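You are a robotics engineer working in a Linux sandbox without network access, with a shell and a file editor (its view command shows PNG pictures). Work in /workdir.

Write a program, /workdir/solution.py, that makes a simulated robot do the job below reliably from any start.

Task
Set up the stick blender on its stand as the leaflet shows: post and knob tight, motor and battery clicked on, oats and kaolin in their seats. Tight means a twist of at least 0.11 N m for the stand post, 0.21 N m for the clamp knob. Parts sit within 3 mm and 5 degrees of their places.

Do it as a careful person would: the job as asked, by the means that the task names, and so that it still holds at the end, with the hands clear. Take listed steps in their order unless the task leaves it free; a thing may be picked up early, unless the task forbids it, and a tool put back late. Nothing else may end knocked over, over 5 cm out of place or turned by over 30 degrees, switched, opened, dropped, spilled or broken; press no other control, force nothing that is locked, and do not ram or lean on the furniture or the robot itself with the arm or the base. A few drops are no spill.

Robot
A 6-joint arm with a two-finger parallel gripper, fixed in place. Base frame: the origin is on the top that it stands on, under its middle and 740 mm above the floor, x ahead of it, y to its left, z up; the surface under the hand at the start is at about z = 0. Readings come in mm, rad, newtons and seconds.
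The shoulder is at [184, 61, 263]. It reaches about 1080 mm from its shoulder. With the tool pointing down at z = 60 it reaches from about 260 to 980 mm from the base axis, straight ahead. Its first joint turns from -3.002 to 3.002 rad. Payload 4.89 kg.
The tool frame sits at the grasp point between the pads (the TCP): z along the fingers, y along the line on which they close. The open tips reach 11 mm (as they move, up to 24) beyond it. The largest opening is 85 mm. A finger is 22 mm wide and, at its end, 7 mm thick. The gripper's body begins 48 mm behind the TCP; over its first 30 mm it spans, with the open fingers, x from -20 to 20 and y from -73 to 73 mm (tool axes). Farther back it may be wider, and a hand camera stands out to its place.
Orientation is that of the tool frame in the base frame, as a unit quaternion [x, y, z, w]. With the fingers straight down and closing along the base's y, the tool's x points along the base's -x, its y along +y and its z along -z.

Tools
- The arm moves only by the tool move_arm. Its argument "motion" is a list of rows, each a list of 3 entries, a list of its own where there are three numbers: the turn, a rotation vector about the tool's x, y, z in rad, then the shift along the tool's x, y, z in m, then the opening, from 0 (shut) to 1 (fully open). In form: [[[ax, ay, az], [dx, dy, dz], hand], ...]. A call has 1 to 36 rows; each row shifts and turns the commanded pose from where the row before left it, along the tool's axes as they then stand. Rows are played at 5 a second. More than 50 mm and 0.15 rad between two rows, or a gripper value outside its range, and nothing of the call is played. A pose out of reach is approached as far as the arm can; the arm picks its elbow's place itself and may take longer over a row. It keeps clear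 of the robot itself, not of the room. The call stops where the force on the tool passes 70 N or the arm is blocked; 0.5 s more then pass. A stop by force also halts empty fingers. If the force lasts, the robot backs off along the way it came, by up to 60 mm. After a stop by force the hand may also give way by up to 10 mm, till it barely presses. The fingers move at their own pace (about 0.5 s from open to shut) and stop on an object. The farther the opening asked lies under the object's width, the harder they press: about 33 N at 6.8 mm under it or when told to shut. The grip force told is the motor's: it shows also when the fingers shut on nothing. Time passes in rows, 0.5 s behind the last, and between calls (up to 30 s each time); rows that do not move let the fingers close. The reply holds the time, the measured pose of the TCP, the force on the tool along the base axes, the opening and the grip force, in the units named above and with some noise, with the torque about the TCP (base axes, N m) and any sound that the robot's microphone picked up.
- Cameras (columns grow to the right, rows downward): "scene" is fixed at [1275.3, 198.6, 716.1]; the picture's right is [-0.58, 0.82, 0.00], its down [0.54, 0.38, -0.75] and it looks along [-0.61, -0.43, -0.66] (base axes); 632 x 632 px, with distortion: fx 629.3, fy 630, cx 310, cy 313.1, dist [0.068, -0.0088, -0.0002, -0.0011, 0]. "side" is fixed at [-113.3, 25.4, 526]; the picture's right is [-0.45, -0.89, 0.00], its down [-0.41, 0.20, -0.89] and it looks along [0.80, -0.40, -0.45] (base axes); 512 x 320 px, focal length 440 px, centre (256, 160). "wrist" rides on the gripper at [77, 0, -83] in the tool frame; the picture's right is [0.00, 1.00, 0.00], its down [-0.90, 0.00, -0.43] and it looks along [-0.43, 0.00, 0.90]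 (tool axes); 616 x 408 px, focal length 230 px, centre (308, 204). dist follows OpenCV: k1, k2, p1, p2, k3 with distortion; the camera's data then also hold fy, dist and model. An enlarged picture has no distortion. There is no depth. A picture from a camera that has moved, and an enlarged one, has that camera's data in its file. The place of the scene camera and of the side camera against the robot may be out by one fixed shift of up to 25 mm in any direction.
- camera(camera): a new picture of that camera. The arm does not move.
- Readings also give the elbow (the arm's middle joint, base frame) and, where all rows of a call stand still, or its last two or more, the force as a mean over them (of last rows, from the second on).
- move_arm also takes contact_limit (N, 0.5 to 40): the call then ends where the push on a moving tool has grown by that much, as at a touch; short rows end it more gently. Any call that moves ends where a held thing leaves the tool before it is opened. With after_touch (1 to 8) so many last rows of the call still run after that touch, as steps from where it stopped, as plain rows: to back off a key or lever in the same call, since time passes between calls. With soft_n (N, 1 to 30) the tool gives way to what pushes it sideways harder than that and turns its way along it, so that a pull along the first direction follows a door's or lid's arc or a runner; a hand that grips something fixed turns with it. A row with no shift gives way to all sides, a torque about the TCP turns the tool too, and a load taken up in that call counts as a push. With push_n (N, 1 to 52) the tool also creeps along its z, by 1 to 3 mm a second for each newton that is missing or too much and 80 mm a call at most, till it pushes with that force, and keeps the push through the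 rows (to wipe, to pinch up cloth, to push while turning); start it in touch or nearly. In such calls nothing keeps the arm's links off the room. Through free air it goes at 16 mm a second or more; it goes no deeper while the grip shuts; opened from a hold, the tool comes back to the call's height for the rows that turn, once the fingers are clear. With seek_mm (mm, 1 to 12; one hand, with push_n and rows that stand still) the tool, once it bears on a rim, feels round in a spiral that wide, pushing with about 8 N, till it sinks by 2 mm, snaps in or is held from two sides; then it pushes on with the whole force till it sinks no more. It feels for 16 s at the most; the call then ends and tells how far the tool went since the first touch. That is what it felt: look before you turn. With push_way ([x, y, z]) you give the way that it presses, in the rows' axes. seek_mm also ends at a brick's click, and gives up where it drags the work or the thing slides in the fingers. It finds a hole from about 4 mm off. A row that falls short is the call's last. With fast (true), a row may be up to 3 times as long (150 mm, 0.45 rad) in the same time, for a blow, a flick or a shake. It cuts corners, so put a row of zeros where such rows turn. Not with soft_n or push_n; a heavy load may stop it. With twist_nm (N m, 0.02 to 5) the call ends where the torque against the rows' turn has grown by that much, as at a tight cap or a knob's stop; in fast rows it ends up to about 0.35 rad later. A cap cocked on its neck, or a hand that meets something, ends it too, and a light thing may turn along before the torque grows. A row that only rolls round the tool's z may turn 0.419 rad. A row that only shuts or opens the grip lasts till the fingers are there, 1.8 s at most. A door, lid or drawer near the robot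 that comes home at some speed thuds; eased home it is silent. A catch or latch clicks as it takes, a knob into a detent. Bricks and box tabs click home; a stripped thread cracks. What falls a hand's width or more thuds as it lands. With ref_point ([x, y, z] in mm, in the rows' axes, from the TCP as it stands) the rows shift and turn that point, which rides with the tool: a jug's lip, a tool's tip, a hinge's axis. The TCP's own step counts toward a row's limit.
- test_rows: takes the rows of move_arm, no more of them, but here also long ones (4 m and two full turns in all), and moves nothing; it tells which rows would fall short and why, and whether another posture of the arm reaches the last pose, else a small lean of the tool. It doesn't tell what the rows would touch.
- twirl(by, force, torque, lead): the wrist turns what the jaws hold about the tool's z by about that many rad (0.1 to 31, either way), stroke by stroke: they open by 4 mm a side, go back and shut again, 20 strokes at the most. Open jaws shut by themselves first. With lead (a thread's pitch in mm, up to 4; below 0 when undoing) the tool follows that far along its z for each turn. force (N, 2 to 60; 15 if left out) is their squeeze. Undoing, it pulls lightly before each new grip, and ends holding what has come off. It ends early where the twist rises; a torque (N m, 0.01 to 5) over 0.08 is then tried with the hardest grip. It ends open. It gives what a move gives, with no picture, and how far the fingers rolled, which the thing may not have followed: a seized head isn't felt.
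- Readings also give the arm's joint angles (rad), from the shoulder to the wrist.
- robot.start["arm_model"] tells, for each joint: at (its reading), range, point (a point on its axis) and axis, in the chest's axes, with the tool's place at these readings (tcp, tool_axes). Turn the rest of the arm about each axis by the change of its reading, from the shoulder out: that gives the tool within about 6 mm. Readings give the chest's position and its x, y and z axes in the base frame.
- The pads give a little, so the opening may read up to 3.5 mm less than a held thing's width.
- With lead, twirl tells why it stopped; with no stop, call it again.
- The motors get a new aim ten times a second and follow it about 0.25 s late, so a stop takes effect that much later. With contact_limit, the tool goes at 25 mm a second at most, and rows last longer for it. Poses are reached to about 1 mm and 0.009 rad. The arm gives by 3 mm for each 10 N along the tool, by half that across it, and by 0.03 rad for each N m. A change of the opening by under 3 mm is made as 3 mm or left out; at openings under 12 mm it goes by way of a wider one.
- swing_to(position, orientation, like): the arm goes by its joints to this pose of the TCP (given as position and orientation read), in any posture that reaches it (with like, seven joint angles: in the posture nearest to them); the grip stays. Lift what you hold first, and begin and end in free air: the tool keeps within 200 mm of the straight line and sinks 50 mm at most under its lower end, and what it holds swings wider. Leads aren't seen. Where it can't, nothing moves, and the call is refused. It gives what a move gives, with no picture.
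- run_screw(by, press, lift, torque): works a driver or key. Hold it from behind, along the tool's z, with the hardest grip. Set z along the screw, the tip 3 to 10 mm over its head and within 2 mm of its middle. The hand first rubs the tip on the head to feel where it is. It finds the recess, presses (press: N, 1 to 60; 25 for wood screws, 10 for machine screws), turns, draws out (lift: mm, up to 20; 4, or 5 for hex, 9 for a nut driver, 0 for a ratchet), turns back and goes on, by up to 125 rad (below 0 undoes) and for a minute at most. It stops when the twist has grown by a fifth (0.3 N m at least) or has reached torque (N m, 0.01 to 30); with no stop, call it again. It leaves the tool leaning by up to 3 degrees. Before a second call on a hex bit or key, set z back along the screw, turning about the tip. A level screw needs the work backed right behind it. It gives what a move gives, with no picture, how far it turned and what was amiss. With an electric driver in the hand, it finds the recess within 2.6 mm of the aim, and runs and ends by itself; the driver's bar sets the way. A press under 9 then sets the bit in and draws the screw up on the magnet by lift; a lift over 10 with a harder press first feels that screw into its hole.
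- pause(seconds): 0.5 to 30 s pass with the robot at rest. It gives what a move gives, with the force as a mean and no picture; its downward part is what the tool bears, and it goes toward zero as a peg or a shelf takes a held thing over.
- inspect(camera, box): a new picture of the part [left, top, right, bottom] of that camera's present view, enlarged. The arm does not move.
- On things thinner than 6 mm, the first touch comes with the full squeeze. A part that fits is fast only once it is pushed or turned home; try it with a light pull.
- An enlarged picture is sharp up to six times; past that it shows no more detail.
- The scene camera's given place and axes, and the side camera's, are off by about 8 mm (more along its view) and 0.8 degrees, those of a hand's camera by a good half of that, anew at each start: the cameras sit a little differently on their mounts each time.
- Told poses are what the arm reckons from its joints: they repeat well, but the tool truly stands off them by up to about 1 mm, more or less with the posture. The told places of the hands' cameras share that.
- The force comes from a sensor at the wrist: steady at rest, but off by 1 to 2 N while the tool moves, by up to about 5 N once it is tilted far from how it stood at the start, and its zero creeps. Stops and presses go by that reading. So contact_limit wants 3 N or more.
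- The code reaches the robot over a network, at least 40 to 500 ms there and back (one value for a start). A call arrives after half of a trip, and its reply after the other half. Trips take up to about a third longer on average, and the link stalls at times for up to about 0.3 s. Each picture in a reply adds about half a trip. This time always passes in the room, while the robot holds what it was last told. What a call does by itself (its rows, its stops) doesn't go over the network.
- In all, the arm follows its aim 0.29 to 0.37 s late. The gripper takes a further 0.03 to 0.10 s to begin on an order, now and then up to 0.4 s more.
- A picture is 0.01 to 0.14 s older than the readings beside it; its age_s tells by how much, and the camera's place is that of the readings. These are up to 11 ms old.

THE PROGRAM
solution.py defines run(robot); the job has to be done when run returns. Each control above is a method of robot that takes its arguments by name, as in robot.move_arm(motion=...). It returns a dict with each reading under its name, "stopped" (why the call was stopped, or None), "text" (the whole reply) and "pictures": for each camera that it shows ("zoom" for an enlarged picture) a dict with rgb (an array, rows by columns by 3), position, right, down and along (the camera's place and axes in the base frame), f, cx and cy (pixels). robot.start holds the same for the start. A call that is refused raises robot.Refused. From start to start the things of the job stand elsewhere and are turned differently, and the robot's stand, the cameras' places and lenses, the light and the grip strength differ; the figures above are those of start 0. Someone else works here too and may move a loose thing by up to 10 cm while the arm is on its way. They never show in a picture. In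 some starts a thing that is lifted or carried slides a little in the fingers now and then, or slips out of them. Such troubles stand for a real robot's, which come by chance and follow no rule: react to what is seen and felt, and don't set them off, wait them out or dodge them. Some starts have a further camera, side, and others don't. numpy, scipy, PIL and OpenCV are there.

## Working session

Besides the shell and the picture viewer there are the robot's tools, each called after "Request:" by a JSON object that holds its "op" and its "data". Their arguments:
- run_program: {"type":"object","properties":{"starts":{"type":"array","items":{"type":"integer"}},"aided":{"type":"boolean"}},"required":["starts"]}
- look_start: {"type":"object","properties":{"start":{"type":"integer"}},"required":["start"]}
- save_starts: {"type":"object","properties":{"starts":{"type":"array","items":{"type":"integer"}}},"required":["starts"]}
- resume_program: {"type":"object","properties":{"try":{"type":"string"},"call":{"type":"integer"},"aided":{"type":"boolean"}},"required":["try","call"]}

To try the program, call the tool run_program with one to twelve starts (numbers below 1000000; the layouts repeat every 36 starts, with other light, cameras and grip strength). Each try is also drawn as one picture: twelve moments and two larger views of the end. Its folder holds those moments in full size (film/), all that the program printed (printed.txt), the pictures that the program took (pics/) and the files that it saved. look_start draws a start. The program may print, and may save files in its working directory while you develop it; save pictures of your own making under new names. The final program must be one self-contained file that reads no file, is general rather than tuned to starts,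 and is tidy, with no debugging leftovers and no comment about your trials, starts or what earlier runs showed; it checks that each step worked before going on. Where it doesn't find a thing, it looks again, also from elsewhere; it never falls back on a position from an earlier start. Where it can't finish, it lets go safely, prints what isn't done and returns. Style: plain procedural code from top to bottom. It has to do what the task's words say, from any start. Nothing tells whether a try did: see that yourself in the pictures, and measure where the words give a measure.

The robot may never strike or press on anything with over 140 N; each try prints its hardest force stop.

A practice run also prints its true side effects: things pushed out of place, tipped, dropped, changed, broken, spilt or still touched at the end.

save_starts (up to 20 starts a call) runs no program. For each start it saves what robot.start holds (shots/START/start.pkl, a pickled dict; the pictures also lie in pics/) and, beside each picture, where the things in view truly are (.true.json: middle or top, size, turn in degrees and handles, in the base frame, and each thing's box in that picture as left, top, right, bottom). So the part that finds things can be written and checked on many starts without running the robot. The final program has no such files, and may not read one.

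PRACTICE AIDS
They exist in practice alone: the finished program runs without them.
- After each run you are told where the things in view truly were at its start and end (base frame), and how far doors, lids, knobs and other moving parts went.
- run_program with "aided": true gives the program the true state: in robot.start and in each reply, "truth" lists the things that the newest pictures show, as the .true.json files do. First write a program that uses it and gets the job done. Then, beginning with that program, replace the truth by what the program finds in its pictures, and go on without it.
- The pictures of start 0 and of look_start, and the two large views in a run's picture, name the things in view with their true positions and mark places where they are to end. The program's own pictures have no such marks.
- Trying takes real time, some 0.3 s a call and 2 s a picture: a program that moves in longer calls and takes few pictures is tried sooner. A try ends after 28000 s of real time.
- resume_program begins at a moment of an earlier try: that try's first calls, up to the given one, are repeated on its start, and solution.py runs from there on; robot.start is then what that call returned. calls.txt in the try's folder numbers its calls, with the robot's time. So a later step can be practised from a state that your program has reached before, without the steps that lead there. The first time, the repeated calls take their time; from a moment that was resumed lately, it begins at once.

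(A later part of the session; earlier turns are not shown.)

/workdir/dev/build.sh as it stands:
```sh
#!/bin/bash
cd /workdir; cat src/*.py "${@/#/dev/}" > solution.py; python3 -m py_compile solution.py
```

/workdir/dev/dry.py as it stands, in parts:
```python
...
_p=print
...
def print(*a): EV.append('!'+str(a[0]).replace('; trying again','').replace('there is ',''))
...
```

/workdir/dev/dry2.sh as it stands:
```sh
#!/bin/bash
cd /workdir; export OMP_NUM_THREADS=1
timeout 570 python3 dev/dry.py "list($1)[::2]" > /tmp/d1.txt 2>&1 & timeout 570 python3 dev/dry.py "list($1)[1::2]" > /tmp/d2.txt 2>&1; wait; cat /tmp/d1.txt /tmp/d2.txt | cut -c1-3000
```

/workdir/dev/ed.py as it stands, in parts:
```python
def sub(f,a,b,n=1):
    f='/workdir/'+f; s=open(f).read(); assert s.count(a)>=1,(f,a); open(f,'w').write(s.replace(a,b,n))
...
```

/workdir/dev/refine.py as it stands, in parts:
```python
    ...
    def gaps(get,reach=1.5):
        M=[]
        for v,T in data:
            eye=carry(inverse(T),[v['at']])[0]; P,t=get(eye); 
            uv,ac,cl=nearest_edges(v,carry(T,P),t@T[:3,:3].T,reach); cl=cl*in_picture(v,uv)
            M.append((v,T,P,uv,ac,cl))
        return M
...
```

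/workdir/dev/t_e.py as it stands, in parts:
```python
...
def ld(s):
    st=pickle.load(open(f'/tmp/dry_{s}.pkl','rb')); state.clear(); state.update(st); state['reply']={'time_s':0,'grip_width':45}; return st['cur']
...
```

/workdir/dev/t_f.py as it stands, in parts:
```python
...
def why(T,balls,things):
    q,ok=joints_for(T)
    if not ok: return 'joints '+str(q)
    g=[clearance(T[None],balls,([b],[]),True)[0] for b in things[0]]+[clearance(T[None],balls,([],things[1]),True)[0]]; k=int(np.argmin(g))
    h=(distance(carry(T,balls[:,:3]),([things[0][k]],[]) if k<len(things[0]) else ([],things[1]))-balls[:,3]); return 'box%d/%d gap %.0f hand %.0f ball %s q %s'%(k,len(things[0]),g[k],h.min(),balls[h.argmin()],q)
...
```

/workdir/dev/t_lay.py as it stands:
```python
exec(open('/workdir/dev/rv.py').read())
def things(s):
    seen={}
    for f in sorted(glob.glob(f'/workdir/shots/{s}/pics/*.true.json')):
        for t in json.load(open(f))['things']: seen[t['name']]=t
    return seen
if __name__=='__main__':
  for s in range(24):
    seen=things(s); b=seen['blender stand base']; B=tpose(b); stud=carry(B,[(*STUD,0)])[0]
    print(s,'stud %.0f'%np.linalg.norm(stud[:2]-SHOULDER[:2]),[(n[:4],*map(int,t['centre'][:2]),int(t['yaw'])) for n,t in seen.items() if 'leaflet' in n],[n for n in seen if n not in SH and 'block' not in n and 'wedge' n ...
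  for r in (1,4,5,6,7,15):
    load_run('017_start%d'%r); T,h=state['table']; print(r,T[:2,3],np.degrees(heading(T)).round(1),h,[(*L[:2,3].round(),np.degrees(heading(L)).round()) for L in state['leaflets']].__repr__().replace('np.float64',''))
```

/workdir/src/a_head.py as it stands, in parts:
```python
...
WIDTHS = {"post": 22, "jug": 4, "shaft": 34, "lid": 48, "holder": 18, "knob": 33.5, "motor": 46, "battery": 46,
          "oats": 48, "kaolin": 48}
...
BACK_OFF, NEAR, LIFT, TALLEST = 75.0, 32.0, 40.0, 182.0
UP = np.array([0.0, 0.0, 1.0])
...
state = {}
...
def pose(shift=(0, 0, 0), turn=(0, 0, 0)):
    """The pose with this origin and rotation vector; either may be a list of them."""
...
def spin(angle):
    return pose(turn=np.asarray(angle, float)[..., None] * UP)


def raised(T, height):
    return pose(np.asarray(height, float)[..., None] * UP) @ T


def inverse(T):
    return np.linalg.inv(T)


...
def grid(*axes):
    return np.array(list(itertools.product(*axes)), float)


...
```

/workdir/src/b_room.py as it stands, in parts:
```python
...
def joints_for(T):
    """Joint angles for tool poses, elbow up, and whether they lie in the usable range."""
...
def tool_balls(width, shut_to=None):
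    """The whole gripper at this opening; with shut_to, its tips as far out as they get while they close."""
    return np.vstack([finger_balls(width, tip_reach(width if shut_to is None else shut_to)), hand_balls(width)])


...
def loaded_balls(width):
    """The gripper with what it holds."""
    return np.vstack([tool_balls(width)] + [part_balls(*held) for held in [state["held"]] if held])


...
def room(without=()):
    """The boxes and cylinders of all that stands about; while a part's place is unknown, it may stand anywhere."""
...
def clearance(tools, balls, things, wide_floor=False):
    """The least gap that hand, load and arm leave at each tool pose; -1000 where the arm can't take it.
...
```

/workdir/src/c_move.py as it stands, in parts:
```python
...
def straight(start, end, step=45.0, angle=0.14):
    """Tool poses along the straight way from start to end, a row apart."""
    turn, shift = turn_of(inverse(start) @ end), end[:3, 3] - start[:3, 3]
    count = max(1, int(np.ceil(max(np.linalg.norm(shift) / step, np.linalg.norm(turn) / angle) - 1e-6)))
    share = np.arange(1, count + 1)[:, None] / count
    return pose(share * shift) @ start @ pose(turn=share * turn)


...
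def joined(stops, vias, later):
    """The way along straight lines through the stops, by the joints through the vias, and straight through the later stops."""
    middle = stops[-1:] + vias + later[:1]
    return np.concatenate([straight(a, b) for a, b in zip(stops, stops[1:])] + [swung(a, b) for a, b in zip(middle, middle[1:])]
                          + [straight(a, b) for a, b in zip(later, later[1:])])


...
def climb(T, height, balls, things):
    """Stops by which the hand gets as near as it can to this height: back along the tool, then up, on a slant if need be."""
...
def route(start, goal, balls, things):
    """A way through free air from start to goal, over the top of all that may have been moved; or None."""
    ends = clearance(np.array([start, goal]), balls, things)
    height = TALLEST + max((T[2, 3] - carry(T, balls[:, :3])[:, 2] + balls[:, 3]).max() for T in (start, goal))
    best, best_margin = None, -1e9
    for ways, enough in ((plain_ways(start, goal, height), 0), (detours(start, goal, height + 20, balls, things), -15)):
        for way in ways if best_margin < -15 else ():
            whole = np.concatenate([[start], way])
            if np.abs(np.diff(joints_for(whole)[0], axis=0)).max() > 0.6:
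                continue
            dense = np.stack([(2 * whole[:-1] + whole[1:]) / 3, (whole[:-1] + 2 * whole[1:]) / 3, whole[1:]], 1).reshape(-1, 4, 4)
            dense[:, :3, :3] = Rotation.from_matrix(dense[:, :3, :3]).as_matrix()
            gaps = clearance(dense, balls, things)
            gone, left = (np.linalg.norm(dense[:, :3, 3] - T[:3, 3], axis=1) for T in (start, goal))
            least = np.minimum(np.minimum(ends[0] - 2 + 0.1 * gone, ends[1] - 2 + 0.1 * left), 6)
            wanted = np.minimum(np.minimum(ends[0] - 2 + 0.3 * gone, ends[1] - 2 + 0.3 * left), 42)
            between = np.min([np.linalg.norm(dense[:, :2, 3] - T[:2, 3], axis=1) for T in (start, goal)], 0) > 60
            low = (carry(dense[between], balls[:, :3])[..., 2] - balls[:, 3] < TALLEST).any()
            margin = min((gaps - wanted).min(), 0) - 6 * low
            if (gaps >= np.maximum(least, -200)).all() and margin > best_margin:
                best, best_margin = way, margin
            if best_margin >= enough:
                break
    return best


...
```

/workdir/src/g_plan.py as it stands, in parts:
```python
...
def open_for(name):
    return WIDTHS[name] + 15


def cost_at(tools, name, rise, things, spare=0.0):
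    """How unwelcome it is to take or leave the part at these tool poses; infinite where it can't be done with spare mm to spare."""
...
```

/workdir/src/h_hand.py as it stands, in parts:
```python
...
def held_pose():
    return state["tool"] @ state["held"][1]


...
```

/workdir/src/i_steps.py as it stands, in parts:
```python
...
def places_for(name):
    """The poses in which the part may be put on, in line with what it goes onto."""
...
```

```bash
cd /workdir; cat > /tmp/t_g.py <<'E'
exec(open('/workdir/dev/t_f.py').read().split("if __name__")[0])
n=ld(11); name,held=state['held']; T=raised(held_pose(),0); T=pose(T[:3,3]*(1,1,0)); state['held']=None; state['poses'][n]=T
print(T[:3,3],[l[:2,3] for l in state['leaflets']])
th=room(without=(n,)); balls=tool_balls(open_for(n),WIDTHS[n])
for sway in (0,5,8,12,16):
    a,t,b,s=grid(np.radians(np.arange(0,360,15)),np.radians(np.arange(-135,136,15)),np.arange(0,19,3),np.radians([-sway,sway])).T
    g=raised(spin(a),12)@pose(turn=s[:,None]*(1,0,0))@pose(turn=t[:,None]*(0,1,0))@pose(turn=(0,np.pi,0))@pose(-b[:,None]*UP)
    tools=T@g; gaps=clearance(tools,balls,th,True); c=cost_at(tools,n,LIFT,th,2.); k=c.argmin() if np.isfinite(c).any() else gaps.argmax()
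    print(sway,np.isfinite(c).sum(),gaps.max(),c.min(),np.degrees([a[k],t[k],s[k]]),b[k],tools[k][:3,2],why(tools[k],balls,th))
E
python3 /tmp/t_g.py; sed -n '/^def map_room/,/^def /p;/^def leaflet_boxes/,/^def /p' src/f_find.py
```

```text
[ 647.8 -635.8    0. ] [array([ 903.91, -476.69]), array([ 182.09, -421.83]), array([-160.35, -499.82])]
0 0 4.300136566162109 inf [285. -15.   0.] 15.0 [ 0.07 -0.25 -0.97] box2/13 gap 4 hand 4 ball [   0.    0. -140.   44.] q [-0.95  1.09  1.08  2.42  1.66  0.34]
5 0 4.83245849609375 inf [270. -15.   5.] 18.0 [ 0.08 -0.26 -0.96] box5/13 gap 5 hand 189 ball [   0.    0. -180.   45.] q [-0.96  1.08  1.11  2.45  1.65  0.62]
8 0 4.600471496582031 inf [30.  0. -8.] 18.0 [ 0.07 -0.12 -0.99] box2/13 gap 5 hand 5 ball [   0.    0. -180.   45.] q [-0.98  1.11  0.98  2.23  1.58 -1.5 ]
12 0 -4.037470960769518 inf [ 15.   0. -12.] 18.0 [ 0.05 -0.2  -0.98] box0/13 gap -4 hand 537 ball [ 80.   0. -90.  25.] q [-0.96  1.1   1.04  2.33  1.64 -1.23]
16 0 -22.549229068102754 inf [  0.   0. -16.] 18.0 [ 0.   -0.28 -0.96] box0/13 gap -23 hand 519 ball [ 80.   0. -90.  25.] q [-0.93  1.1   1.05  2.38  1.74 -0.95]
def leaflet_boxes(T):
    """Boxes round a leaflet's board, its prop and the sheet that they stand on."""
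    return [box(T @ LEAFLET_BOARD @ pose((0, 0, -8)), (*(2 * LEAFLET_HALF + 10), 24)), box(T @ pose((0, 130, 72)), (270, 116, 144)),
            box(T @ pose((0, 95, 0)), (2 * LEAFLET_HALF[0], 190, 6))]


def map_room(views):
def map_room(views):
    """Notes the table, the leaflets that stand along one side of it and the wall behind them."""
    state["leaflets"], state["fixtures"] = [], []
    find_table(views)
    table, half = state["table"]
    chart = table_chart(views, 8.0)
    search = grid(np.arange(-32, 33, 8), np.arange(-16, 17, 8), [0], [0], [0], (-0.05, 0, 0.05))
    back = np.sign(table[:3, 0] @ (table[:3, 3] - SHOULDER)) * table[:3, 0]
    angles = np.arctan2(back[1], back[0]) - np.pi / 2 + np.radians(np.arange(-15, 16, 5))
    allowed = (inside_table(chart["cells"]) > 20) & ((chart["cells"] - table[:2, 3]) @ back[:2] > 0)
    found = [T for score, T in candidates(chart, "leaflet", np.eye(4), allowed, 3, angles) if score > 0.6]
    state["leaflets"] = [fit("leaflet", T, views, T, (20, 20, 0, 0, 0, 0.1), search, blur=8.0)[0] for T in found]
    for T in state["leaflets"]:
        state["fixtures"] += leaflet_boxes(T)
    state["fixtures"].append(box(pose((half[0] + 96) * back + 500 * UP) @ table, (200, 6000, 3000)))


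def find_clutter(views):
```

```bash
cd /workdir; cat > /tmp/t_g.py <<'E'
exec(open('/workdir/dev/t_f.py').read().split("if __name__")[0])
n=ld(11); print(state['held'] and state['held'][0], state['tool'][:3,3], state['tool'][:3,2], state['poses'].get('knob'))
import dry
E
cat > dev/t_g.py <<'E'
import sys; sys.argv=['x','[]']
exec(open('/workdir/dev/dry.py').read().split('for seed in (eval')[0])
exec(open('/workdir/dev/t_f.py').read().split('\n',1)[1].split("if __name__")[0])
_sd=set_down
def set_down(pref=None):
    if state['held'][0]=='knob':
        name,held=state['held']; balls=loaded_balls(33); th=room(without=('unknown',)); st=state['tool']
        _p('start',st[:3,3],st[:3,2],why(st,balls,th)); _p('pref',pref[:3,3]); goal=raised(pref,LIFT)@inverse(held); _p(why(goal,balls,th))
        c=climb(st,330,balls,th); _p([x[:3,3] for x in c])
        for T in joined(c,[],c[-1:]): _p(T[:3,3],why(T,balls,th)[:70])
        sys.exit()
    _sd(pref)
sys.argv=['x','[11]']
exec('for seed in (eval'+open('/workdir/dev/dry.py').read().split('for seed in (eval')[1])
E
python3 dev/t_g.py
```

```text
start [ 646.94 -635.7    65.79] [ 0.12 -0.12 -0.98] box2/13 gap 2 hand 2 ball [  0.    46.12 -76.    22.  ] q [-0.99  1.05  1.02  2.24  1.54 -0.2 ]Traceback (most recent call last):
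  File "/workdir/dev/t_g.py", line 14, in <module>
    exec('for seed in (eval'+open('/workdir/dev/dry.py').read().split('for seed in (eval')[1])
    ~~~~^^^^^^^^^^^^^^^^^^^^^^^^^^^^^^^^^^^^^^^^^^^^^^^^^^^^^^^^^^^^^^^^^^^^^^^^^^^^^^^^^^^^^^
  File "<string>", line 15, in <module>
  File "/workdir/src/i_steps.py", line 267, in do_step
    put_on(name, slack)
    ~~~~~~^^^^^^^^^^^^^
  File "/workdir/src/i_steps.py", line 220, in put_on
    place = bring(name)
  File "/workdir/src/i_steps.py", line 212, in bring
    set_down()
    ~~~~~~~~^^
  File "/workdir/dev/t_g.py", line 8, in set_down
    _p('start',st[:3,3],st[:3,2],why(st,balls,th)); _p('pref',pref[:3,3]); goal=raised(pref,LIFT)@inverse(held); _p(why(goal,balls,th))
                                                              ~~~~^^^^^^
TypeError: 'NoneType' object is not subscriptable
```

```bash
cd /workdir; sed -i "s/_p('pref',pref\[:3,3\]); goal=raised(pref,LIFT)@inverse(held); _p(why(goal,balls,th))/_p(cost_at(places_for('knob')@inverse(held),'knob',28,room()).min())/" dev/t_g.py; python3 dev/t_g.py
```

```text
start [ 646.94 -635.7    65.79] [ 0.12 -0.12 -0.98] box2/13 gap 2 hand 2 ball [  0.    46.12 -76.    22.  ] q [-0.99  1.05  1.02  2.24  1.54 -0.2 ]
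2.819268965080886
[array([ 646.94, -635.7 ,   65.79]), array([ 646.94, -635.7 ,   65.79]), array([ 554.47, -635.7 ,  330.  ])]
[ 646.94 -635.7    65.79] box2/13 gap 2 hand 2 ball [  0.    46.12 -76.    22.  ] q [-0.99  1.05
[ 633.73 -635.7   103.53] box2/13 gap 5 hand 5 ball [  0.    46.12 -76.    22.  ] q [-1.    0.98
[ 620.52 -635.7   141.28] box11/13 gap 12 hand 12 ball [  0.   -46.12 -76.    22.  ] q [-1.02  0
[ 607.31 -635.7   179.02] box11/13 gap 12 hand 12 ball [  0.   -46.12 -76.    22.  ] q [-1.03  0
[ 594.1  -635.7   216.77] box11/13 gap 12 hand 12 ball [  0.   -46.12 -76.    22.  ] q [-1.05  0
[ 580.89 -635.7   254.51] box11/13 gap 12 hand 12 ball [  0.   -46.12 -76.    22.  ] q [-1.06  0
[ 567.68 -635.7   292.26] box11/13 gap 12 hand 12 ball [  0.   -46.12 -76.    22.  ] q [-1.08  0
[ 554.47 -635.7   330.  ] box11/13 gap 12 hand 12 ball [  0.   -46.12 -76.    22.  ] q [-1.09  0
[ 554.47 -635.7   330.  ] box11/13 gap 12 hand 12 ball [  0.   -46.12 -76.    22.  ] q [-1.09  0
```

```bash
cd /workdir; python3 - <<'E'
s=open('dev/t_g.py').read()
s=s.replace("        for T in joined(c,[],c[-1:]): _p(T[:3,3],why(T,balls,th)[:70])","""        pl=places_for('knob'); goal=raised(pl[cost_at(pl@inverse(held),'knob',28,room()).argmin()],28)@inverse(held); _p(goal[:3,3],why(goal,balls,th))
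        for k,way in enumerate(_d(st,goal,260,balls,th)):
            w=np.concatenate([straight(a,b,15) for a,b in zip(np.concatenate([[st],way]),way)]); g=clearance(w,balls,th); gone=np.linalg.norm(w[:,:3,3]-st[:3,3],axis=1); v=g-np.minimum(0.1*gone,6); i=v.argmin()
            if k<5: _p(k,len(way),np.abs(np.diff(joints_for(way)[0],axis=0)).max(),v[i],w[i][:3,3],why(w[i],balls,th))""")
open('dev/t_g.py','w').write(s)
E
python3 dev/t_g.py | tail -7
```

```text
[array([ 646.94, -635.7 ,   65.79]), array([ 646.94, -635.7 ,   65.79]), array([ 554.47, -635.7 ,  330.  ])]
[ 869.86 -389.08  230.97] box13/13 gap 15 hand 15 ball [ 6.18 -4.06 13.06 10.5 ] q [-0.58  1.02  0.64  1.83  1.64  0.41]
0 18 0.09246836354883259 -0.7791084485104296 [ 637.88 -635.7    91.68] box2/13 gap 2 hand 2 ball [  0.    46.12 -76.    22.  ] q [-1.    1.    1.04  2.21  1.53 -0.21]
1 20 0.14689217446592234 -0.7791084485104296 [ 637.88 -635.7    91.68] box2/13 gap 2 hand 2 ball [  0.    46.12 -76.    22.  ] q [-1.    1.    1.04  2.21  1.53 -0.21]
2 19 0.1360807225139804 -14.65325927734375 [ 696.27 -590.84  271.28] box2/13 gap -9 hand -9 ball [ -7.5  -20.    19.72   4.  ] q [-0.92  0.8   0.98  2.08  1.5  -0.14]
3 27 0.09246836354883259 -0.7791084485104296 [ 637.88 -635.7    91.68] box2/13 gap 2 hand 2 ball [  0.    46.12 -76.    22.  ] q [-1.    1.    1.04  2.21  1.53 -0.21]
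4 20 0.1016953481154248 -0.7791084485104296 [ 637.88 -635.7    91.68] box2/13 gap 2 hand 2 ball [  0.    46.12 -76.    22.  ] q [-1.    1.    1.04  2.21  1.53 -0.21]
```

```bash
cd /workdir; python3 - <<'E'
exec(open('dev/ed.py').read())
sub('src/c_move.py',"least = np.minimum(np.minimum(ends[0] - 2 + 0.1 * gone, ends[1] - 2 + 0.1 * left), 6)","least = np.minimum(np.minimum(ends[0] + 0.1 * np.maximum(gone, 90), ends[1] + 0.1 * np.maximum(left, 90)) - 11, 6)")
E
cat dev/ed.py; grep -n "least = np.minimum(np.min" src/c_move.py; dev/dry2.sh "[11,32,33]+list(range(21,51))"
```

```text
def sub(f,a,b,n=1):
    f='/workdir/'+f; s=open(f).read(); assert s.count(a)>=1,(f,a); open(f,'w').write(s.replace(a,b,n))
def redef(f,name,new):
    import re
    f='/workdir/'+f; s=open(f).read(); m=re.search(r'^def %s\(.*?(?=^def |^# ---|\Z)'%name,s,re.S|re.M); assert m,name
    open(f,'w').write(s[:m.start()]+(new.strip('\n')+'\n\n\n' if new else '')+s[m.end():])
168:            least = np.minimum(np.minimum(ends[0] + 0.1 * np.maximum(gone, 90), ends[1] + 0.1 * np.maximum(left, 90)) - 11, 6)
11 L7 jug[2 ]; 33 L15 shaft[2 ] motor[3 ]; .; .; .; .; .; 32 L7 post[3 ] motor[3 ] battery[1 !no room to put the battery down FAIL]; .; .; .; 27 L11 post[3 ] motor[3 ]; .; 
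```

```bash
cd /workdir; dev/build.sh z_dev.py; cp -r src /tmp/src_023; cat dev/ev.sh; cat dev/fin.py
```

```text
#!/bin/bash
# ev.sh rundir [pattern]
grep -E "${2:-##|TIGHT|AFTERK|HIGH|PRESSED|SITS|BASE|BUTTONS|PRINT|TRUTH|cpu|stopped in.*(limit|left|blocked)}" /workdir/runs/$1/log.txt | sed -E 's/ +/ /g; s/\[ /[/g; s/ \]/]/g' | cut -c1-${3:-190}
# fin.py RUN... : end offsets from the dev log's last truth
exec(open('/workdir/dev/rv.py').read())
import sys
for run in sys.argv[1:]:
    st=pickle.load(open(f'/workdir/runs/{run}/state.pkl','rb')); tr=st['truth']; b=tr['base']; B=pose((*b[:2],0),(0,0,np.radians(b[3]))); out=[]
    for n in st['done']:
        t=tr[n]; want={'jug':(-57.6-4.5,-25),'holder':(-57.6,-25+37.25)}.get(n,STEPS[n][0]); o=carry(inverse(B),[t[:3]])[0][:2]-want
        out.append('%s %.1f,%.1f'%(n[:3],*o)+(' y%d'%((t[3]-b[3]+180)%360-180) if n in('jug','holder','motor') else '')+(' t%d'%t[4] if t[4] else ''))
    print(run,' | '.join(out))
```

Request:
{"op": "run_program", "data": {"starts": [82,76,87,52,79,48,50,18,19,21], "aided": true}}

```text
start 82: the program ran to its end; ended at 1307 s after 533 calls; force stops 0; side effects: none; picture: runs/023_start82/film.png
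truly, at the start (base frame, mm): blender stand base middle [655.0, -145.0, 15.0], turned 88.0 degrees; blending jug middle [915.0, -370.0, 60.0], turned 75.0 degrees; stand blender shaft middle [884.0, -184.0, 90.0], turned -169.0 degrees; splash lid middle [454.0, -403.0, 17.0], turned -170.0 degrees; holder arm middle [317.0, -181.0, 7.0], turned -91.0 degrees; oats dose jar middle [377.0, -549.0, 28.0], turned -66.0 degrees; kaolin dose jar middle [305.0, -363.0, 28.0], turned -141.0 degrees; stand post middle [453.0, -106.0, 13.0], turned 101.0 degrees; clamp knob middle [529.0, -156.0, 11.0], turned 7.0 degrees; blender motor middle [756.0, -403.0, 23.0], turned -55.0 degrees; battery pack middle [490.0, -282.0, 22.0], turned 3.0 degrees
truly, at the end (base frame, mm): blender stand base middle [655.0, -144.0, 15.0], turned 88.0 degrees; blending jug middle [679.0, -208.0, 76.0], turned 88.0 degrees; stand blender shaft middle [678.0, -203.0, 110.0], turned 175.0 degrees; splash lid middle [678.0, -202.0, 147.0], turned -142.0 degrees; holder arm middle [641.0, -202.0, 171.0], turned 87.0 degrees; oats dose jar middle [695.0, -66.0, 44.0], turned -159.0 degrees; kaolin dose jar middle [613.0, -62.0, 44.0], turned -83.0 degrees; stand post middle [592.0, -199.0, 104.0], turned 28.0 degrees; clamp knob middle [592.0, -199.0, 189.0], turned -40.0 degrees; blender motor middle [678.0, -203.0, 244.0], turned 88.0 degrees; battery pack middle [678.0, -203.0, 313.0], turned 17.0 degrees
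truly, parts that move: light switch rocker turns from -7 (shut) to 7 (open) degrees: 7 at the start, 7 to 7 on the way, 7 at the end
The blender is set up.

start 76: the program ran to its end; ended at 301 s after 120 calls; force stops 0; side effects: none; picture: runs/023_start76/film.png
truly, at the start (base frame, mm): blender stand base middle [633.0, -282.0, 15.0], turned -93.0 degrees; blending jug middle [859.0, -326.0, 60.0], turned -164.0 degrees; stand blender shaft middle [807.0, -128.0, 90.0], turned -157.0 degrees; splash lid middle [417.0, -412.0, 17.0], turned -178.0 degrees; holder arm middle [454.0, -304.0, 7.0], turned 94.0 degrees; oats dose jar middle [280.0, -288.0, 28.0], turned 37.0 degrees; kaolin dose jar middle [452.0, -225.0, 28.0], turned 162.0 degrees; stand post middle [304.0, -464.0, 13.0], turned 145.0 degrees; clamp knob middle [523.0, -106.0, 11.0], turned -22.0 degrees; blender motor middle [947.0, -76.0, 23.0], turned -151.0 degrees; battery pack middle [385.0, 3.0, 22.0], turned -75.0 degrees; soap stamp leaflet middle [35.0, -517.0, 133.0], turned 180.0 degrees; letter n block middle [205.0, -248.0, 12.0], turned -90.0 degrees; lock wedge middle [95.0, -293.0, 11.0], turned 180.0 degrees; letter l block middle [150.0, -248.0, 12.0], turned 0.0 degrees; letter a block middle [205.0, -183.0, 12.0], turned 180.0 degrees
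truly, at the end (base frame, mm): blender stand base middle [633.0, -282.0, 15.0], turned -93.0 degrees; blending jug middle [859.0, -326.0, 60.0], turned -164.0 degrees; stand blender shaft middle [807.0, -128.0, 90.0], turned -157.0 degrees; splash lid middle [417.0, -412.0, 17.0], turned -178.0 degrees; holder arm middle [454.0, -304.0, 7.0], turned 94.0 degrees; oats dose jar middle [280.0, -288.0, 28.0], turned 37.0 degrees; kaolin dose jar middle [452.0, -225.0, 28.0], turned 162.0 degrees; stand post middle [214.0, -600.0, 14.0], turned 143.0 degrees; clamp knob middle [523.0, -106.0, 11.0], turned -22.0 degrees; blender motor middle [947.0, -76.0, 23.0], turned -151.0 degrees; battery pack middle [385.0, 3.0, 22.0], turned -75.0 degrees
truly, parts that move: light switch rocker turns from -7 (shut) to 7 (open) degrees: 7 at the start, 7 to 7 on the way, 7 at the end
the post has left the fingers; trying again
there is no way to take the post; trying again
there is no way to take the post; trying again
there is no way to take the post; trying again
there is no way to take the post; trying again
there is no way to take the post; trying again
there is no way to take the post; trying again
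Stopped: the post could not be put on
Not done: post, jug, shaft, lid, holder, knob, motor, battery, oats, kaolin

start 87: the program ran to its end; ended at 1412 s after 587 calls; force stops 0; side effects: none; picture: runs/023_start87/film.png
truly, at the start (base frame, mm): blender stand base middle [237.0, -635.0, 15.0], turned -134.0 degrees; blending jug middle [354.0, -850.0, 60.0], turned 137.0 degrees; stand blender shaft middle [490.0, -601.0, 90.0], turned 172.0 degrees; splash lid middle [38.0, -543.0, 17.0], turned 139.0 degrees; holder arm middle [144.0, -488.0, 7.0], turned -139.0 degrees; oats dose jar middle [-118.0, -641.0, 28.0], turned 46.0 degrees; kaolin dose jar middle [211.0, -326.0, 28.0], turned -106.0 degrees; stand post middle [249.0, -438.0, 13.0], turned -143.0 degrees; clamp knob middle [406.0, -472.0, 11.0], turned 53.0 degrees; blender motor middle [398.0, -678.0, 23.0], turned -164.0 degrees; battery pack middle [103.0, -308.0, 22.0], turned 79.0 degrees
truly, at the end (base frame, mm): blender stand base middle [238.0, -635.0, 15.0], turned -134.0 degrees; blending jug middle [263.0, -574.0, 76.0], turned -134.0 degrees; stand blender shaft middle [260.0, -577.0, 110.0], turned -18.0 degrees; splash lid middle [260.0, -578.0, 147.0], turned 80.0 degrees; holder arm middle [286.0, -602.0, 171.0], turned -134.0 degrees; oats dose jar middle [484.0, -547.0, 28.0], turned 145.0 degrees; kaolin dose jar middle [212.0, -324.0, 28.0], turned -106.0 degrees; stand post middle [321.0, -636.0, 104.0], turned 23.0 degrees; clamp knob middle [321.0, -636.0, 189.0], turned 67.0 degrees; blender motor middle [260.0, -577.0, 244.0], turned -134.0 degrees; battery pack middle [260.0, -577.0, 313.0], turned 81.0 degrees
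truly, parts that move: light switch rocker turns from -7 (shut) to 7 (open) degrees: 7 at the start, 7 to 7 on the way, 7 at the end
the post has left the fingers; trying again
the shaft has left the fingers; trying again
the oats does not go down to its seat; trying again
the oats met something on its way to the table; trying again
the oats does not go down to its seat; trying again
the oats does not go down to its seat; trying again
the oats does not go down to its seat; trying again
there is no room to put the oats down; trying again
there is no room to put the oats down; trying again
Stopped: the oats could not be put on
there is no room to put the oats down
Not done: oats, kaolin

start 52: the program ran to its end; ended at 1567 s after 658 calls; force stops 0; side effects: none; picture: runs/023_start52/film.png
truly, at the start (base frame, mm): blender stand base middle [755.0, -313.0, 15.0], turned 176.0 degrees; blending jug middle [1047.0, -381.0, 60.0], turned 86.0 degrees; stand blender shaft middle [989.0, -184.0, 90.0], turned -176.0 degrees; splash lid middle [432.0, -403.0, 17.0], turned -11.0 degrees; holder arm middle [533.0, -290.0, 7.0], turned 92.0 degrees; oats dose jar middle [538.0, 5.0, 28.0], turned 53.0 degrees; kaolin dose jar middle [418.0, -237.0, 28.0], turned 155.0 degrees; stand post middle [803.0, -87.0, 13.0], turned 86.0 degrees; clamp knob middle [574.0, -99.0, 11.0], turned -28.0 degrees; blender motor middle [895.0, -71.0, 23.0], turned -111.0 degrees; battery pack middle [730.0, -92.0, 22.0], turned -28.0 degrees; letter a block middle [305.0, -133.0, 12.0], turned 180.0 degrees; letter n block middle [305.0, -198.0, 12.0], turned -90.0 degrees; letter t block middle [250.0, -133.0, 12.0], turned 180.0 degrees; letter l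 block middle [250.0, -198.0, 12.0], turned 0.0 degrees
truly, at the end (base frame, mm): blender stand base middle [755.0, -314.0, 15.0], turned 176.0 degrees; blending jug middle [819.0, -292.0, 76.0], turned 176.0 degrees; stand blender shaft middle [814.0, -292.0, 110.0], turned 164.0 degrees; splash lid middle [814.0, -293.0, 147.0], turned 0.0 degrees; holder arm middle [811.0, -330.0, 171.0], turned 176.0 degrees; oats dose jar middle [677.0, -272.0, 44.0], turned 29.0 degrees; kaolin dose jar middle [671.0, -353.0, 44.0], turned 136.0 degrees; stand post middle [808.0, -377.0, 104.0], turned 116.0 degrees; clamp knob middle [808.0, -377.0, 189.0], turned -92.0 degrees; blender motor middle [814.0, -292.0, 244.0], turned 178.0 degrees; battery pack middle [814.0, -292.0, 313.0], turned -46.0 degrees
truly, parts that move: light switch rocker turns from -7 (shut) to 7 (open) degrees: 7 at the start, 7 to 7 on the way, 7 at the end
the post has left the fingers; trying again
the jug met something on its way to the table; trying again
The blender is set up.

start 79: the program ran to its end; ended at 1381 s after 551 calls; force stops 0; side effects: none; picture: runs/023_start79/film.png
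truly, at the start (base frame, mm): blender stand base middle [811.0, -332.0, 15.0], turned -177.0 degrees; blending jug middle [1064.0, -353.0, 60.0], turned -33.0 degrees; stand blender shaft middle [954.0, -144.0, 90.0], turned 179.0 degrees; splash lid middle [580.0, -413.0, 17.0], turned 180.0 degrees; holder arm middle [608.0, -267.0, 7.0], turned 179.0 degrees; oats dose jar middle [458.0, -491.0, 28.0], turned -107.0 degrees; kaolin dose jar middle [485.0, -224.0, 28.0], turned 17.0 degrees; stand post middle [701.0, -129.0, 13.0], turned 26.0 degrees; clamp knob middle [649.0, -637.0, 11.0], turned 79.0 degrees; blender motor middle [767.0, -156.0, 23.0], turned 34.0 degrees; battery pack middle [497.0, -141.0, 22.0], turned -57.0 degrees; letter n block middle [355.0, -248.0, 12.0], turned -90.0 degrees; letter a block middle [355.0, -183.0, 12.0], turned 180.0 degrees; letter l block middle [300.0, -248.0, 12.0], turned 0.0 degrees; letter t block middle [300.0, -183.0, 12.0], turned 180.0 degrees; lock wedge middle [245.0, -293.0, 11.0], turned 180.0 degrees
truly, at the end (base frame, mm): blender stand base middle [811.0, -332.0, 15.0], turned -177.0 degrees; blending jug middle [872.0, -304.0, 76.0], turned -177.0 degrees; stand blender shaft middle [867.0, -304.0, 110.0], turned 168.0 degrees; splash lid middle [868.0, -305.0, 147.0], turned -162.0 degrees; holder arm middle [869.0, -341.0, 171.0], turned -177.0 degrees; oats dose jar middle [728.0, -300.0, 44.0], turned 1.0 degrees; kaolin dose jar middle [733.0, -383.0, 44.0], turned -10.0 degrees; stand post middle [871.0, -389.0, 104.0], turned -102.0 degrees; clamp knob middle [871.0, -389.0, 189.0], turned 39.0 degrees; blender motor middle [867.0, -304.0, 244.0], turned -176.0 degrees; battery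 pack middle [867.0, -304.0, 313.0], turned 6.0 degrees
truly, parts that move: light switch rocker turns from -7 (shut) to 7 (open) degrees: 7 at the start, 7 to 7 on the way, 7 at the end
the arm does not get to its aim; trying again
The blender is set up.

start 48: the program ran to its end; ended at 1743 s after 649 calls; force stops 0; side effects: none; picture: runs/023_start48/film.png
truly, at the start (base frame, mm): blender stand base middle [766.0, -321.0, 15.0], turned 179.0 degrees; blending jug middle [1023.0, -434.0, 60.0], turned 103.0 degrees; stand blender shaft middle [903.0, -136.0, 90.0], turned -176.0 degrees; splash lid middle [553.0, -362.0, 17.0], turned 88.0 degrees; holder arm middle [435.0, -135.0, 7.0], turned 101.0 degrees; oats dose jar middle [434.0, -525.0, 28.0], turned 35.0 degrees; kaolin dose jar middle [428.0, -292.0, 28.0], turned 92.0 degrees; stand post middle [429.0, -359.0, 16.0], turned -91.0 degrees; clamp knob middle [511.0, -223.0, 11.0], turned 168.0 degrees; blender motor middle [1016.0, -86.0, 23.0], turned -47.0 degrees; battery pack middle [712.0, -126.0, 22.0], turned 112.0 degrees; soap stamp leaflet middle [135.0, -517.0, 133.0], turned -180.0 degrees; lock wedge middle [195.0, -293.0, 11.0], turned -180.0 degrees; letter l block middle [250.0, -248.0, 12.0], turned 0.0 degrees; letter n block middle [305.0, -248.0, 12.0], turned -90.0 degrees; stamp holder middle [135.0, -218.0, 18.0], turned -180.0 degrees
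truly, at the end (base frame, mm): blender stand base middle [766.0, -322.0, 15.0], turned 179.0 degrees; blending jug middle [830.0, -297.0, 76.0], turned 179.0 degrees; stand blender shaft middle [825.0, -297.0, 110.0], turned 167.0 degrees; splash lid middle [825.0, -298.0, 147.0], turned 103.0 degrees; holder arm middle [823.0, -335.0, 171.0], turned 178.0 degrees; oats dose jar middle [687.0, -284.0, 44.0], turned 154.0 degrees; kaolin dose jar middle [684.0, -366.0, 44.0], turned 91.0 degrees; stand post middle [822.0, -383.0, 104.0], turned 122.0 degrees; clamp knob middle [822.0, -383.0, 189.0], turned 139.0 degrees; blender motor middle [825.0, -297.0, 244.0], turned 179.0 degrees; battery pack middle [825.0, -297.0, 313.0], turned -172.0 degrees
truly, parts that move: light switch rocker turns from -7 (shut) to 7 (open) degrees: 7 at the start, 7 to 7 on the way, 7 at the end
the hand met something on its way to the jug; trying again
the hand met something on its way to the jug; trying again
the motor has left the fingers; trying again
the battery has left the fingers; trying again
The blender is set up.

start 50: the program ran to its end; ended at 1434 s after 587 calls; force stops 0; side effects: none; picture: runs/023_start50/film.png
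truly, at the start (base frame, mm): blender stand base middle [766.0, -147.0, 15.0], turned 74.0 degrees; blending jug middle [1006.0, -332.0, 60.0], turned 144.0 degrees; stand blender shaft middle [926.0, -152.0, 90.0], turned 177.0 degrees; splash lid middle [566.0, -356.0, 17.0], turned 171.0 degrees; holder arm middle [579.0, -194.0, 7.0], turned 23.0 degrees; oats dose jar middle [419.0, -336.0, 28.0], turned -160.0 degrees; kaolin dose jar middle [392.0, -224.0, 28.0], turned -161.0 degrees; stand post middle [436.0, -505.0, 13.0], turned 82.0 degrees; clamp knob middle [585.0, -32.0, 11.0], turned -105.0 degrees; blender motor middle [1063.0, -67.0, 23.0], turned -124.0 degrees; battery pack middle [365.0, -96.0, 22.0], turned -180.0 degrees; blender stand leaflet middle [762.0, -543.0, 133.0], turned -180.0 degrees; letter n block middle [305.0, -198.0, 12.0], turned -90.0 degrees; letter l block middle [250.0, -198.0, 12.0], turned 0.0 degrees; letter a block middle [305.0, -133.0, 12.0], turned 180.0 degrees; soap stamp leaflet middle [135.0, -467.0, 133.0], turned 180.0 degrees
truly, at the end (base frame, mm): blender stand base middle [766.0, -147.0, 15.0], turned 74.0 degrees; blending jug middle [774.0, -215.0, 76.0], turned 73.0 degrees; stand blender shaft middle [774.0, -210.0, 110.0], turned 161.0 degrees; splash lid middle [776.0, -211.0, 147.0], turned -176.0 degrees; holder arm middle [739.0, -199.0, 171.0], turned 74.0 degrees; oats dose jar middle [823.0, -79.0, 44.0], turned 169.0 degrees; kaolin dose jar middle [744.0, -57.0, 44.0], turned -117.0 degrees; stand post middle [692.0, -186.0, 104.0], turned -16.0 degrees; clamp knob middle [692.0, -186.0, 189.0], turned -149.0 degrees; blender motor middle [774.0, -210.0, 244.0], turned 74.0 degrees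; battery pack middle [774.0, -210.0, 313.0], turned 135.0 degrees
truly, parts that move: light switch rocker turns from -7 (shut) to 7 (open) degrees: 7 at the start, 7 to 7 on the way, 7 at the end
the fingers missed the motor; trying again
The blender is set up.

start 18: the program ran to its end; ended at 1335 s after 526 calls; force stops 0; side effects: none; picture: runs/023_start18/film.png
truly, at the start (base frame, mm): blender stand base middle [658.0, -345.0, 15.0], turned -165.0 degrees; blending jug middle [920.0, -336.0, 60.0], turned -102.0 degrees; stand blender shaft middle [825.0, -119.0, 90.0], turned 173.0 degrees; splash lid middle [395.0, -402.0, 17.0], turned -176.0 degrees; holder arm middle [571.0, -131.0, 7.0], turned -9.0 degrees; oats dose jar middle [492.0, -172.0, 28.0], turned 176.0 degrees; kaolin dose jar middle [356.0, -525.0, 28.0], turned 109.0 degrees; stand post middle [357.0, -207.0, 13.0], turned -42.0 degrees; clamp knob middle [379.0, -124.0, 11.0], turned -119.0 degrees; blender motor middle [715.0, -169.0, 23.0], turned 172.0 degrees; battery pack middle [410.0, -301.0, 22.0], turned -91.0 degrees; letter n block middle [205.0, -248.0, 12.0], turned -90.0 degrees; letter l block middle [150.0, -248.0, 12.0], turned 0.0 degrees; letter a block middle [205.0, -183.0, 12.0], turned 180.0 degrees; lock wedge middle [95.0, -293.0, 11.0], turned 180.0 degrees; letter t block middle [150.0, -183.0, 12.0], turned 180.0 degrees
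truly, at the end (base frame, mm): blender stand base middle [658.0, -345.0, 15.0], turned -165.0 degrees; blending jug middle [712.0, -305.0, 76.0], turned -165.0 degrees; stand blender shaft middle [707.0, -306.0, 110.0], turned 157.0 degrees; splash lid middle [707.0, -306.0, 147.0], turned -146.0 degrees; holder arm middle [717.0, -342.0, 171.0], turned -165.0 degrees; oats dose jar middle [571.0, -332.0, 44.0], turned -168.0 degrees; kaolin dose jar middle [593.0, -411.0, 44.0], turned 124.0 degrees; stand post middle [729.0, -389.0, 104.0], turned 120.0 degrees; clamp knob middle [729.0, -389.0, 189.0], turned -163.0 degrees; blender motor middle [707.0, -306.0, 244.0], turned -167.0 degrees; battery pack middle [707.0, -306.0, 313.0], turned -62.0 degrees
truly, parts that move: light switch rocker turns from -7 (shut) to 7 (open) degrees: 7 at the start, 7 to 7 on the way, 7 at the end
the motor's buttons are not to be seen; trying again
The blender is set up.

start 19: the program ran to its end; ended at 1263 s after 531 calls; force stops 0; side effects: none; picture: runs/023_start19/film.png
truly, at the start (base frame, mm): blender stand base middle [689.0, -283.0, 15.0], turned 77.0 degrees; blending jug middle [976.0, -279.0, 60.0], turned -84.0 degrees; stand blender shaft middle [868.0, -276.0, 90.0], turned 179.0 degrees; splash lid middle [395.0, -381.0, 17.0], turned -144.0 degrees; holder arm middle [483.0, -253.0, 7.0], turned 90.0 degrees; oats dose jar middle [260.0, -261.0, 28.0], turned 155.0 degrees; kaolin dose jar middle [360.0, -254.0, 28.0], turned -87.0 degrees; stand post middle [587.0, -43.0, 13.0], turned 127.0 degrees; clamp knob middle [452.0, -171.0, 11.0], turned -52.0 degrees; blender motor middle [737.0, -76.0, 23.0], turned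 -142.0 degrees; battery pack middle [417.0, -83.0, 22.0], turned -173.0 degrees; soap stamp leaflet middle [85.0, -467.0, 133.0], turned 180.0 degrees; letter n block middle [255.0, -198.0, 12.0], turned -90.0 degrees; blender stand leaflet middle [705.0, -542.0, 133.0], turned 180.0 degrees; lock wedge middle [145.0, -243.0, 11.0], turned 180.0 degrees; letter l block middle [200.0, -198.0, 12.0], turned 0.0 degrees
truly, at the end (base frame, mm): blender stand base middle [689.0, -283.0, 15.0], turned 77.0 degrees; blending jug middle [699.0, -349.0, 76.0], turned 78.0 degrees; stand blender shaft middle [701.0, -343.0, 110.0], turned 169.0 degrees; splash lid middle [701.0, -344.0, 147.0], turned -126.0 degrees; holder arm middle [664.0, -336.0, 171.0], turned 77.0 degrees; oats dose jar middle [743.0, -212.0, 44.0], turned -114.0 degrees; kaolin dose jar middle [663.0, -193.0, 44.0], turned -70.0 degrees; stand post middle [617.0, -325.0, 104.0], turned -57.0 degrees; clamp knob middle [617.0, -325.0, 189.0], turned -63.0 degrees; blender motor middle [701.0, -343.0, 244.0], turned 77.0 degrees; battery pack middle [701.0, -343.0, 313.0], turned -157.0 degrees
truly, parts that move: light switch rocker turns from -7 (shut) to 7 (open) degrees: 7 at the start, 7 to 7 on the way, 7 at the end
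The blender is set up.

start 21: the program ran to its end; ended at 231 s after 104 calls; force stops 0; side effects: none; picture: runs/023_start21/film.png
truly, at the start (base frame, mm): blender stand base middle [580.0, -346.0, 15.0], turned 175.0 degrees; blending jug middle [927.0, -382.0, 60.0], turned 112.0 degrees; stand blender shaft middle [824.0, -213.0, 90.0], turned 148.0 degrees; splash lid middle [367.0, -411.0, 17.0], turned -171.0 degrees; holder arm middle [485.0, -157.0, 7.0], turned -1.0 degrees; oats dose jar middle [267.0, -528.0, 28.0], turned -22.0 degrees; kaolin dose jar middle [326.0, -278.0, 28.0], turned -120.0 degrees; stand post middle [669.0, -172.0, 13.0], turned -29.0 degrees; clamp knob middle [358.0, -121.0, 11.0], turned -113.0 degrees; blender motor middle [781.0, -347.0, 23.0], turned -148.0 degrees; battery pack middle [248.0, -361.0, 22.0], turned -86.0 degrees; letter n block middle [155.0, -248.0, 12.0], turned -90.0 degrees; letter a block middle [155.0, -183.0, 12.0], turned 180.0 degrees; letter l block middle [100.0, -248.0, 12.0], turned 0.0 degrees; letter t block middle [100.0, -183.0, 12.0], turned 180.0 degrees; lock wedge middle [45.0, -293.0, 11.0], turned 180.0 degrees
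truly, at the end (base frame, mm): blender stand base middle [580.0, -346.0, 15.0], turned 175.0 degrees; blending jug middle [927.0, -382.0, 60.0], turned 112.0 degrees; stand blender shaft middle [824.0, -213.0, 90.0], turned 148.0 degrees; splash lid middle [367.0, -411.0, 17.0], turned -171.0 degrees; holder arm middle [485.0, -157.0, 7.0], turned -1.0 degrees; oats dose jar middle [267.0, -528.0, 28.0], turned -22.0 degrees; kaolin dose jar middle [326.0, -278.0, 28.0], turned -120.0 degrees; stand post middle [669.0, -172.0, 13.0], turned -29.0 degrees; clamp knob middle [358.0, -121.0, 11.0], turned -113.0 degrees; blender motor middle [781.0, -347.0, 23.0], turned -148.0 degrees; battery pack middle [248.0, -361.0, 22.0], turned -86.0 degrees
Stopped: the base is not to be found
Not done: post, jug, shaft, lid, holder, knob, motor, battery, oats, kaolin
```

```bash
cd /workdir; python3 dev/fin.py 023_start{82,87,52,79,48,50,18,19}; echo; cut -c1-200 runs/023_start21/log.txt | grep -v "travel<" | head -50
```

```text
023_start82 pos 0.4,1.0 | jug -1.0,-1.2 y0 | sha -0.6,-0.0 | lid 0.4,-0.0 | hol -0.9,-0.3 y-1 | kno 0.4,1.0 | mot -0.6,-0.0 y0 | bat -0.6,-0.0 | oat -1.3,-1.3 | kao -0.1,-1.3
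023_start87 pos 0.7,0.4 | jug 0.9,0.6 y0 | sha 0.6,0.5 | lid 1.3,1.2 | hol 0.5,-0.6 y0 | kno 0.7,0.4 | mot 0.6,0.5 y0 | bat 0.6,0.5
023_start52 pos 0.3,-0.9 | jug -0.2,-1.4 y0 | sha 0.3,-1.1 | lid 0.2,-0.1 | hol 0.6,-0.2 y0 | kno 0.3,-0.9 | mot 0.3,-1.1 y2 | bat 0.3,-1.1 | oat 0.1,-0.5 | kao 0.5,-1.3
023_start79 pos 0.7,0.1 | jug -0.3,0.2 y0 | sha 0.2,-0.0 | lid -0.7,1.0 | hol 0.2,-0.2 y0 | kno 0.7,0.1 | mot 0.2,-0.0 y1 | bat 0.2,-0.0 | oat 0.6,-0.3 | kao -0.0,0.7
023_start48 pos 0.5,0.0 | jug -1.5,-1.1 y0 | sha -1.0,-1.0 | lid -1.0,-0.0 | hol 0.4,-0.2 y-1 | kno 0.5,0.0 | mot -1.0,-1.0 y0 | bat -1.0,-1.0 | oat -0.9,-0.6 | kao 0.6,-0.7
023_start50 pos -0.3,0.4 | jug -1.1,-1.4 y-1 | sha -0.8,-0.1 | lid -1.2,-2.3 | hol 0.2,-0.6 y0 | kno -0.3,0.4 | mot -0.8,-0.1 y0 | bat -0.8,-0.1 | oat 0.5,-0.0 | kao -0.2,-0.1
023_start18 pos 0.4,0.9 | jug -0.4,0.3 y0 | sha 0.2,0.0 | lid 0.2,0.0 | hol -0.2,0.1 y0 | kno 0.4,0.9 | mot 0.2,0.0 y-2 | bat 0.2,0.0 t1 | oat 0.1,0.9 | kao -0.7,0.8
023_start19 pos 0.5,0.7 | jug 0.0,0.4 y1 | sha 1.8,-0.2 | lid 0.9,-0.4 | hol 0.3,0.2 y0 | kno 0.5,0.7 | mot 1.8,-0.2 y0 | bat 1.8,-0.2 | oat 0.7,-0.6 | kao 1.2,-0.5

   0.0 <module><_run_code [ 358.2 -301.7  302.2] F [0.0, 0.0, 0.0] T [0.0, 0.0, 0.0] w 85.20  
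   1.4 move<survey [ 358.2 -301.5  429.9] F [-0.1, -0.1, -0.4] T [0.02, -0.01, 0.01] w 85.20  
  20.9   fit map_room leaflet share 0.46 at [ 607.31 -491.66    0.  ] moved [-0.69 -0.66  0.  ] turn [ 0.    0.   -0.17]
  20.9   fit map_room leaflet share 0.40 at [ -11.15 -418.77    0.  ] moved [4.85 8.23 0.  ] turn [0.   0.   1.61]
  20.9   fit map_room leaflet share 0.24 at [-405.66 -493.97    0.  ] moved [18.34  5.03  0.  ] turn [ 0.    0.   -0.21]
  20.9   fit on_table base share 0.36 at [ 579.89 -344.3     0.  ] moved [-0.11 -1.3   0.  ] turn [0.   0.   3.29]
  97.9   fit map_room leaflet share 0.41 at [ 608.5  -491.24    0.  ] moved [ 8.5  -2.41  0.  ] turn [ 0.    0.   -0.33]
  97.9   fit map_room leaflet share 0.43 at [ -10.84 -419.23    0.  ] moved [5.16 5.6  0.  ] turn [0.   0.   0.09]
  97.9   fit on_table base share 0.35 at [ 579.93 -344.22    0.  ] moved [ 3.93 -7.39  0.  ] turn [ 0.    0.   -5.45]
 173.1   fit map_room leaflet share 0.44 at [ 608.44 -491.82    0.  ] moved [ 0.44 -0.82  0.  ] turn [ 0.    0.   -0.03]
 173.1   fit map_room leaflet share 0.36 at [ -10.82 -419.57    0.  ] moved [-2.82 -0.57  0.  ] turn [0.   0.   1.61]
 173.1   fit map_room leaflet share 0.25 at [-423.77 -493.16    0.  ] moved [-15.77  -2.16   0.  ] turn [ 0.  0. -0.]
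 173.1   fit on_table base share 0.37 at [ 581.46 -343.5     0.  ] moved [-2.54 -0.5   0.  ] turn [0.   0.   3.18]
 217.6 PRINT Stopped: the base is not to be found
 230.5 PRINT Not done: post, jug, shaft, lid, holder, knob, motor, battery, oats, kaolin
 230.5 cpu 75.19
```

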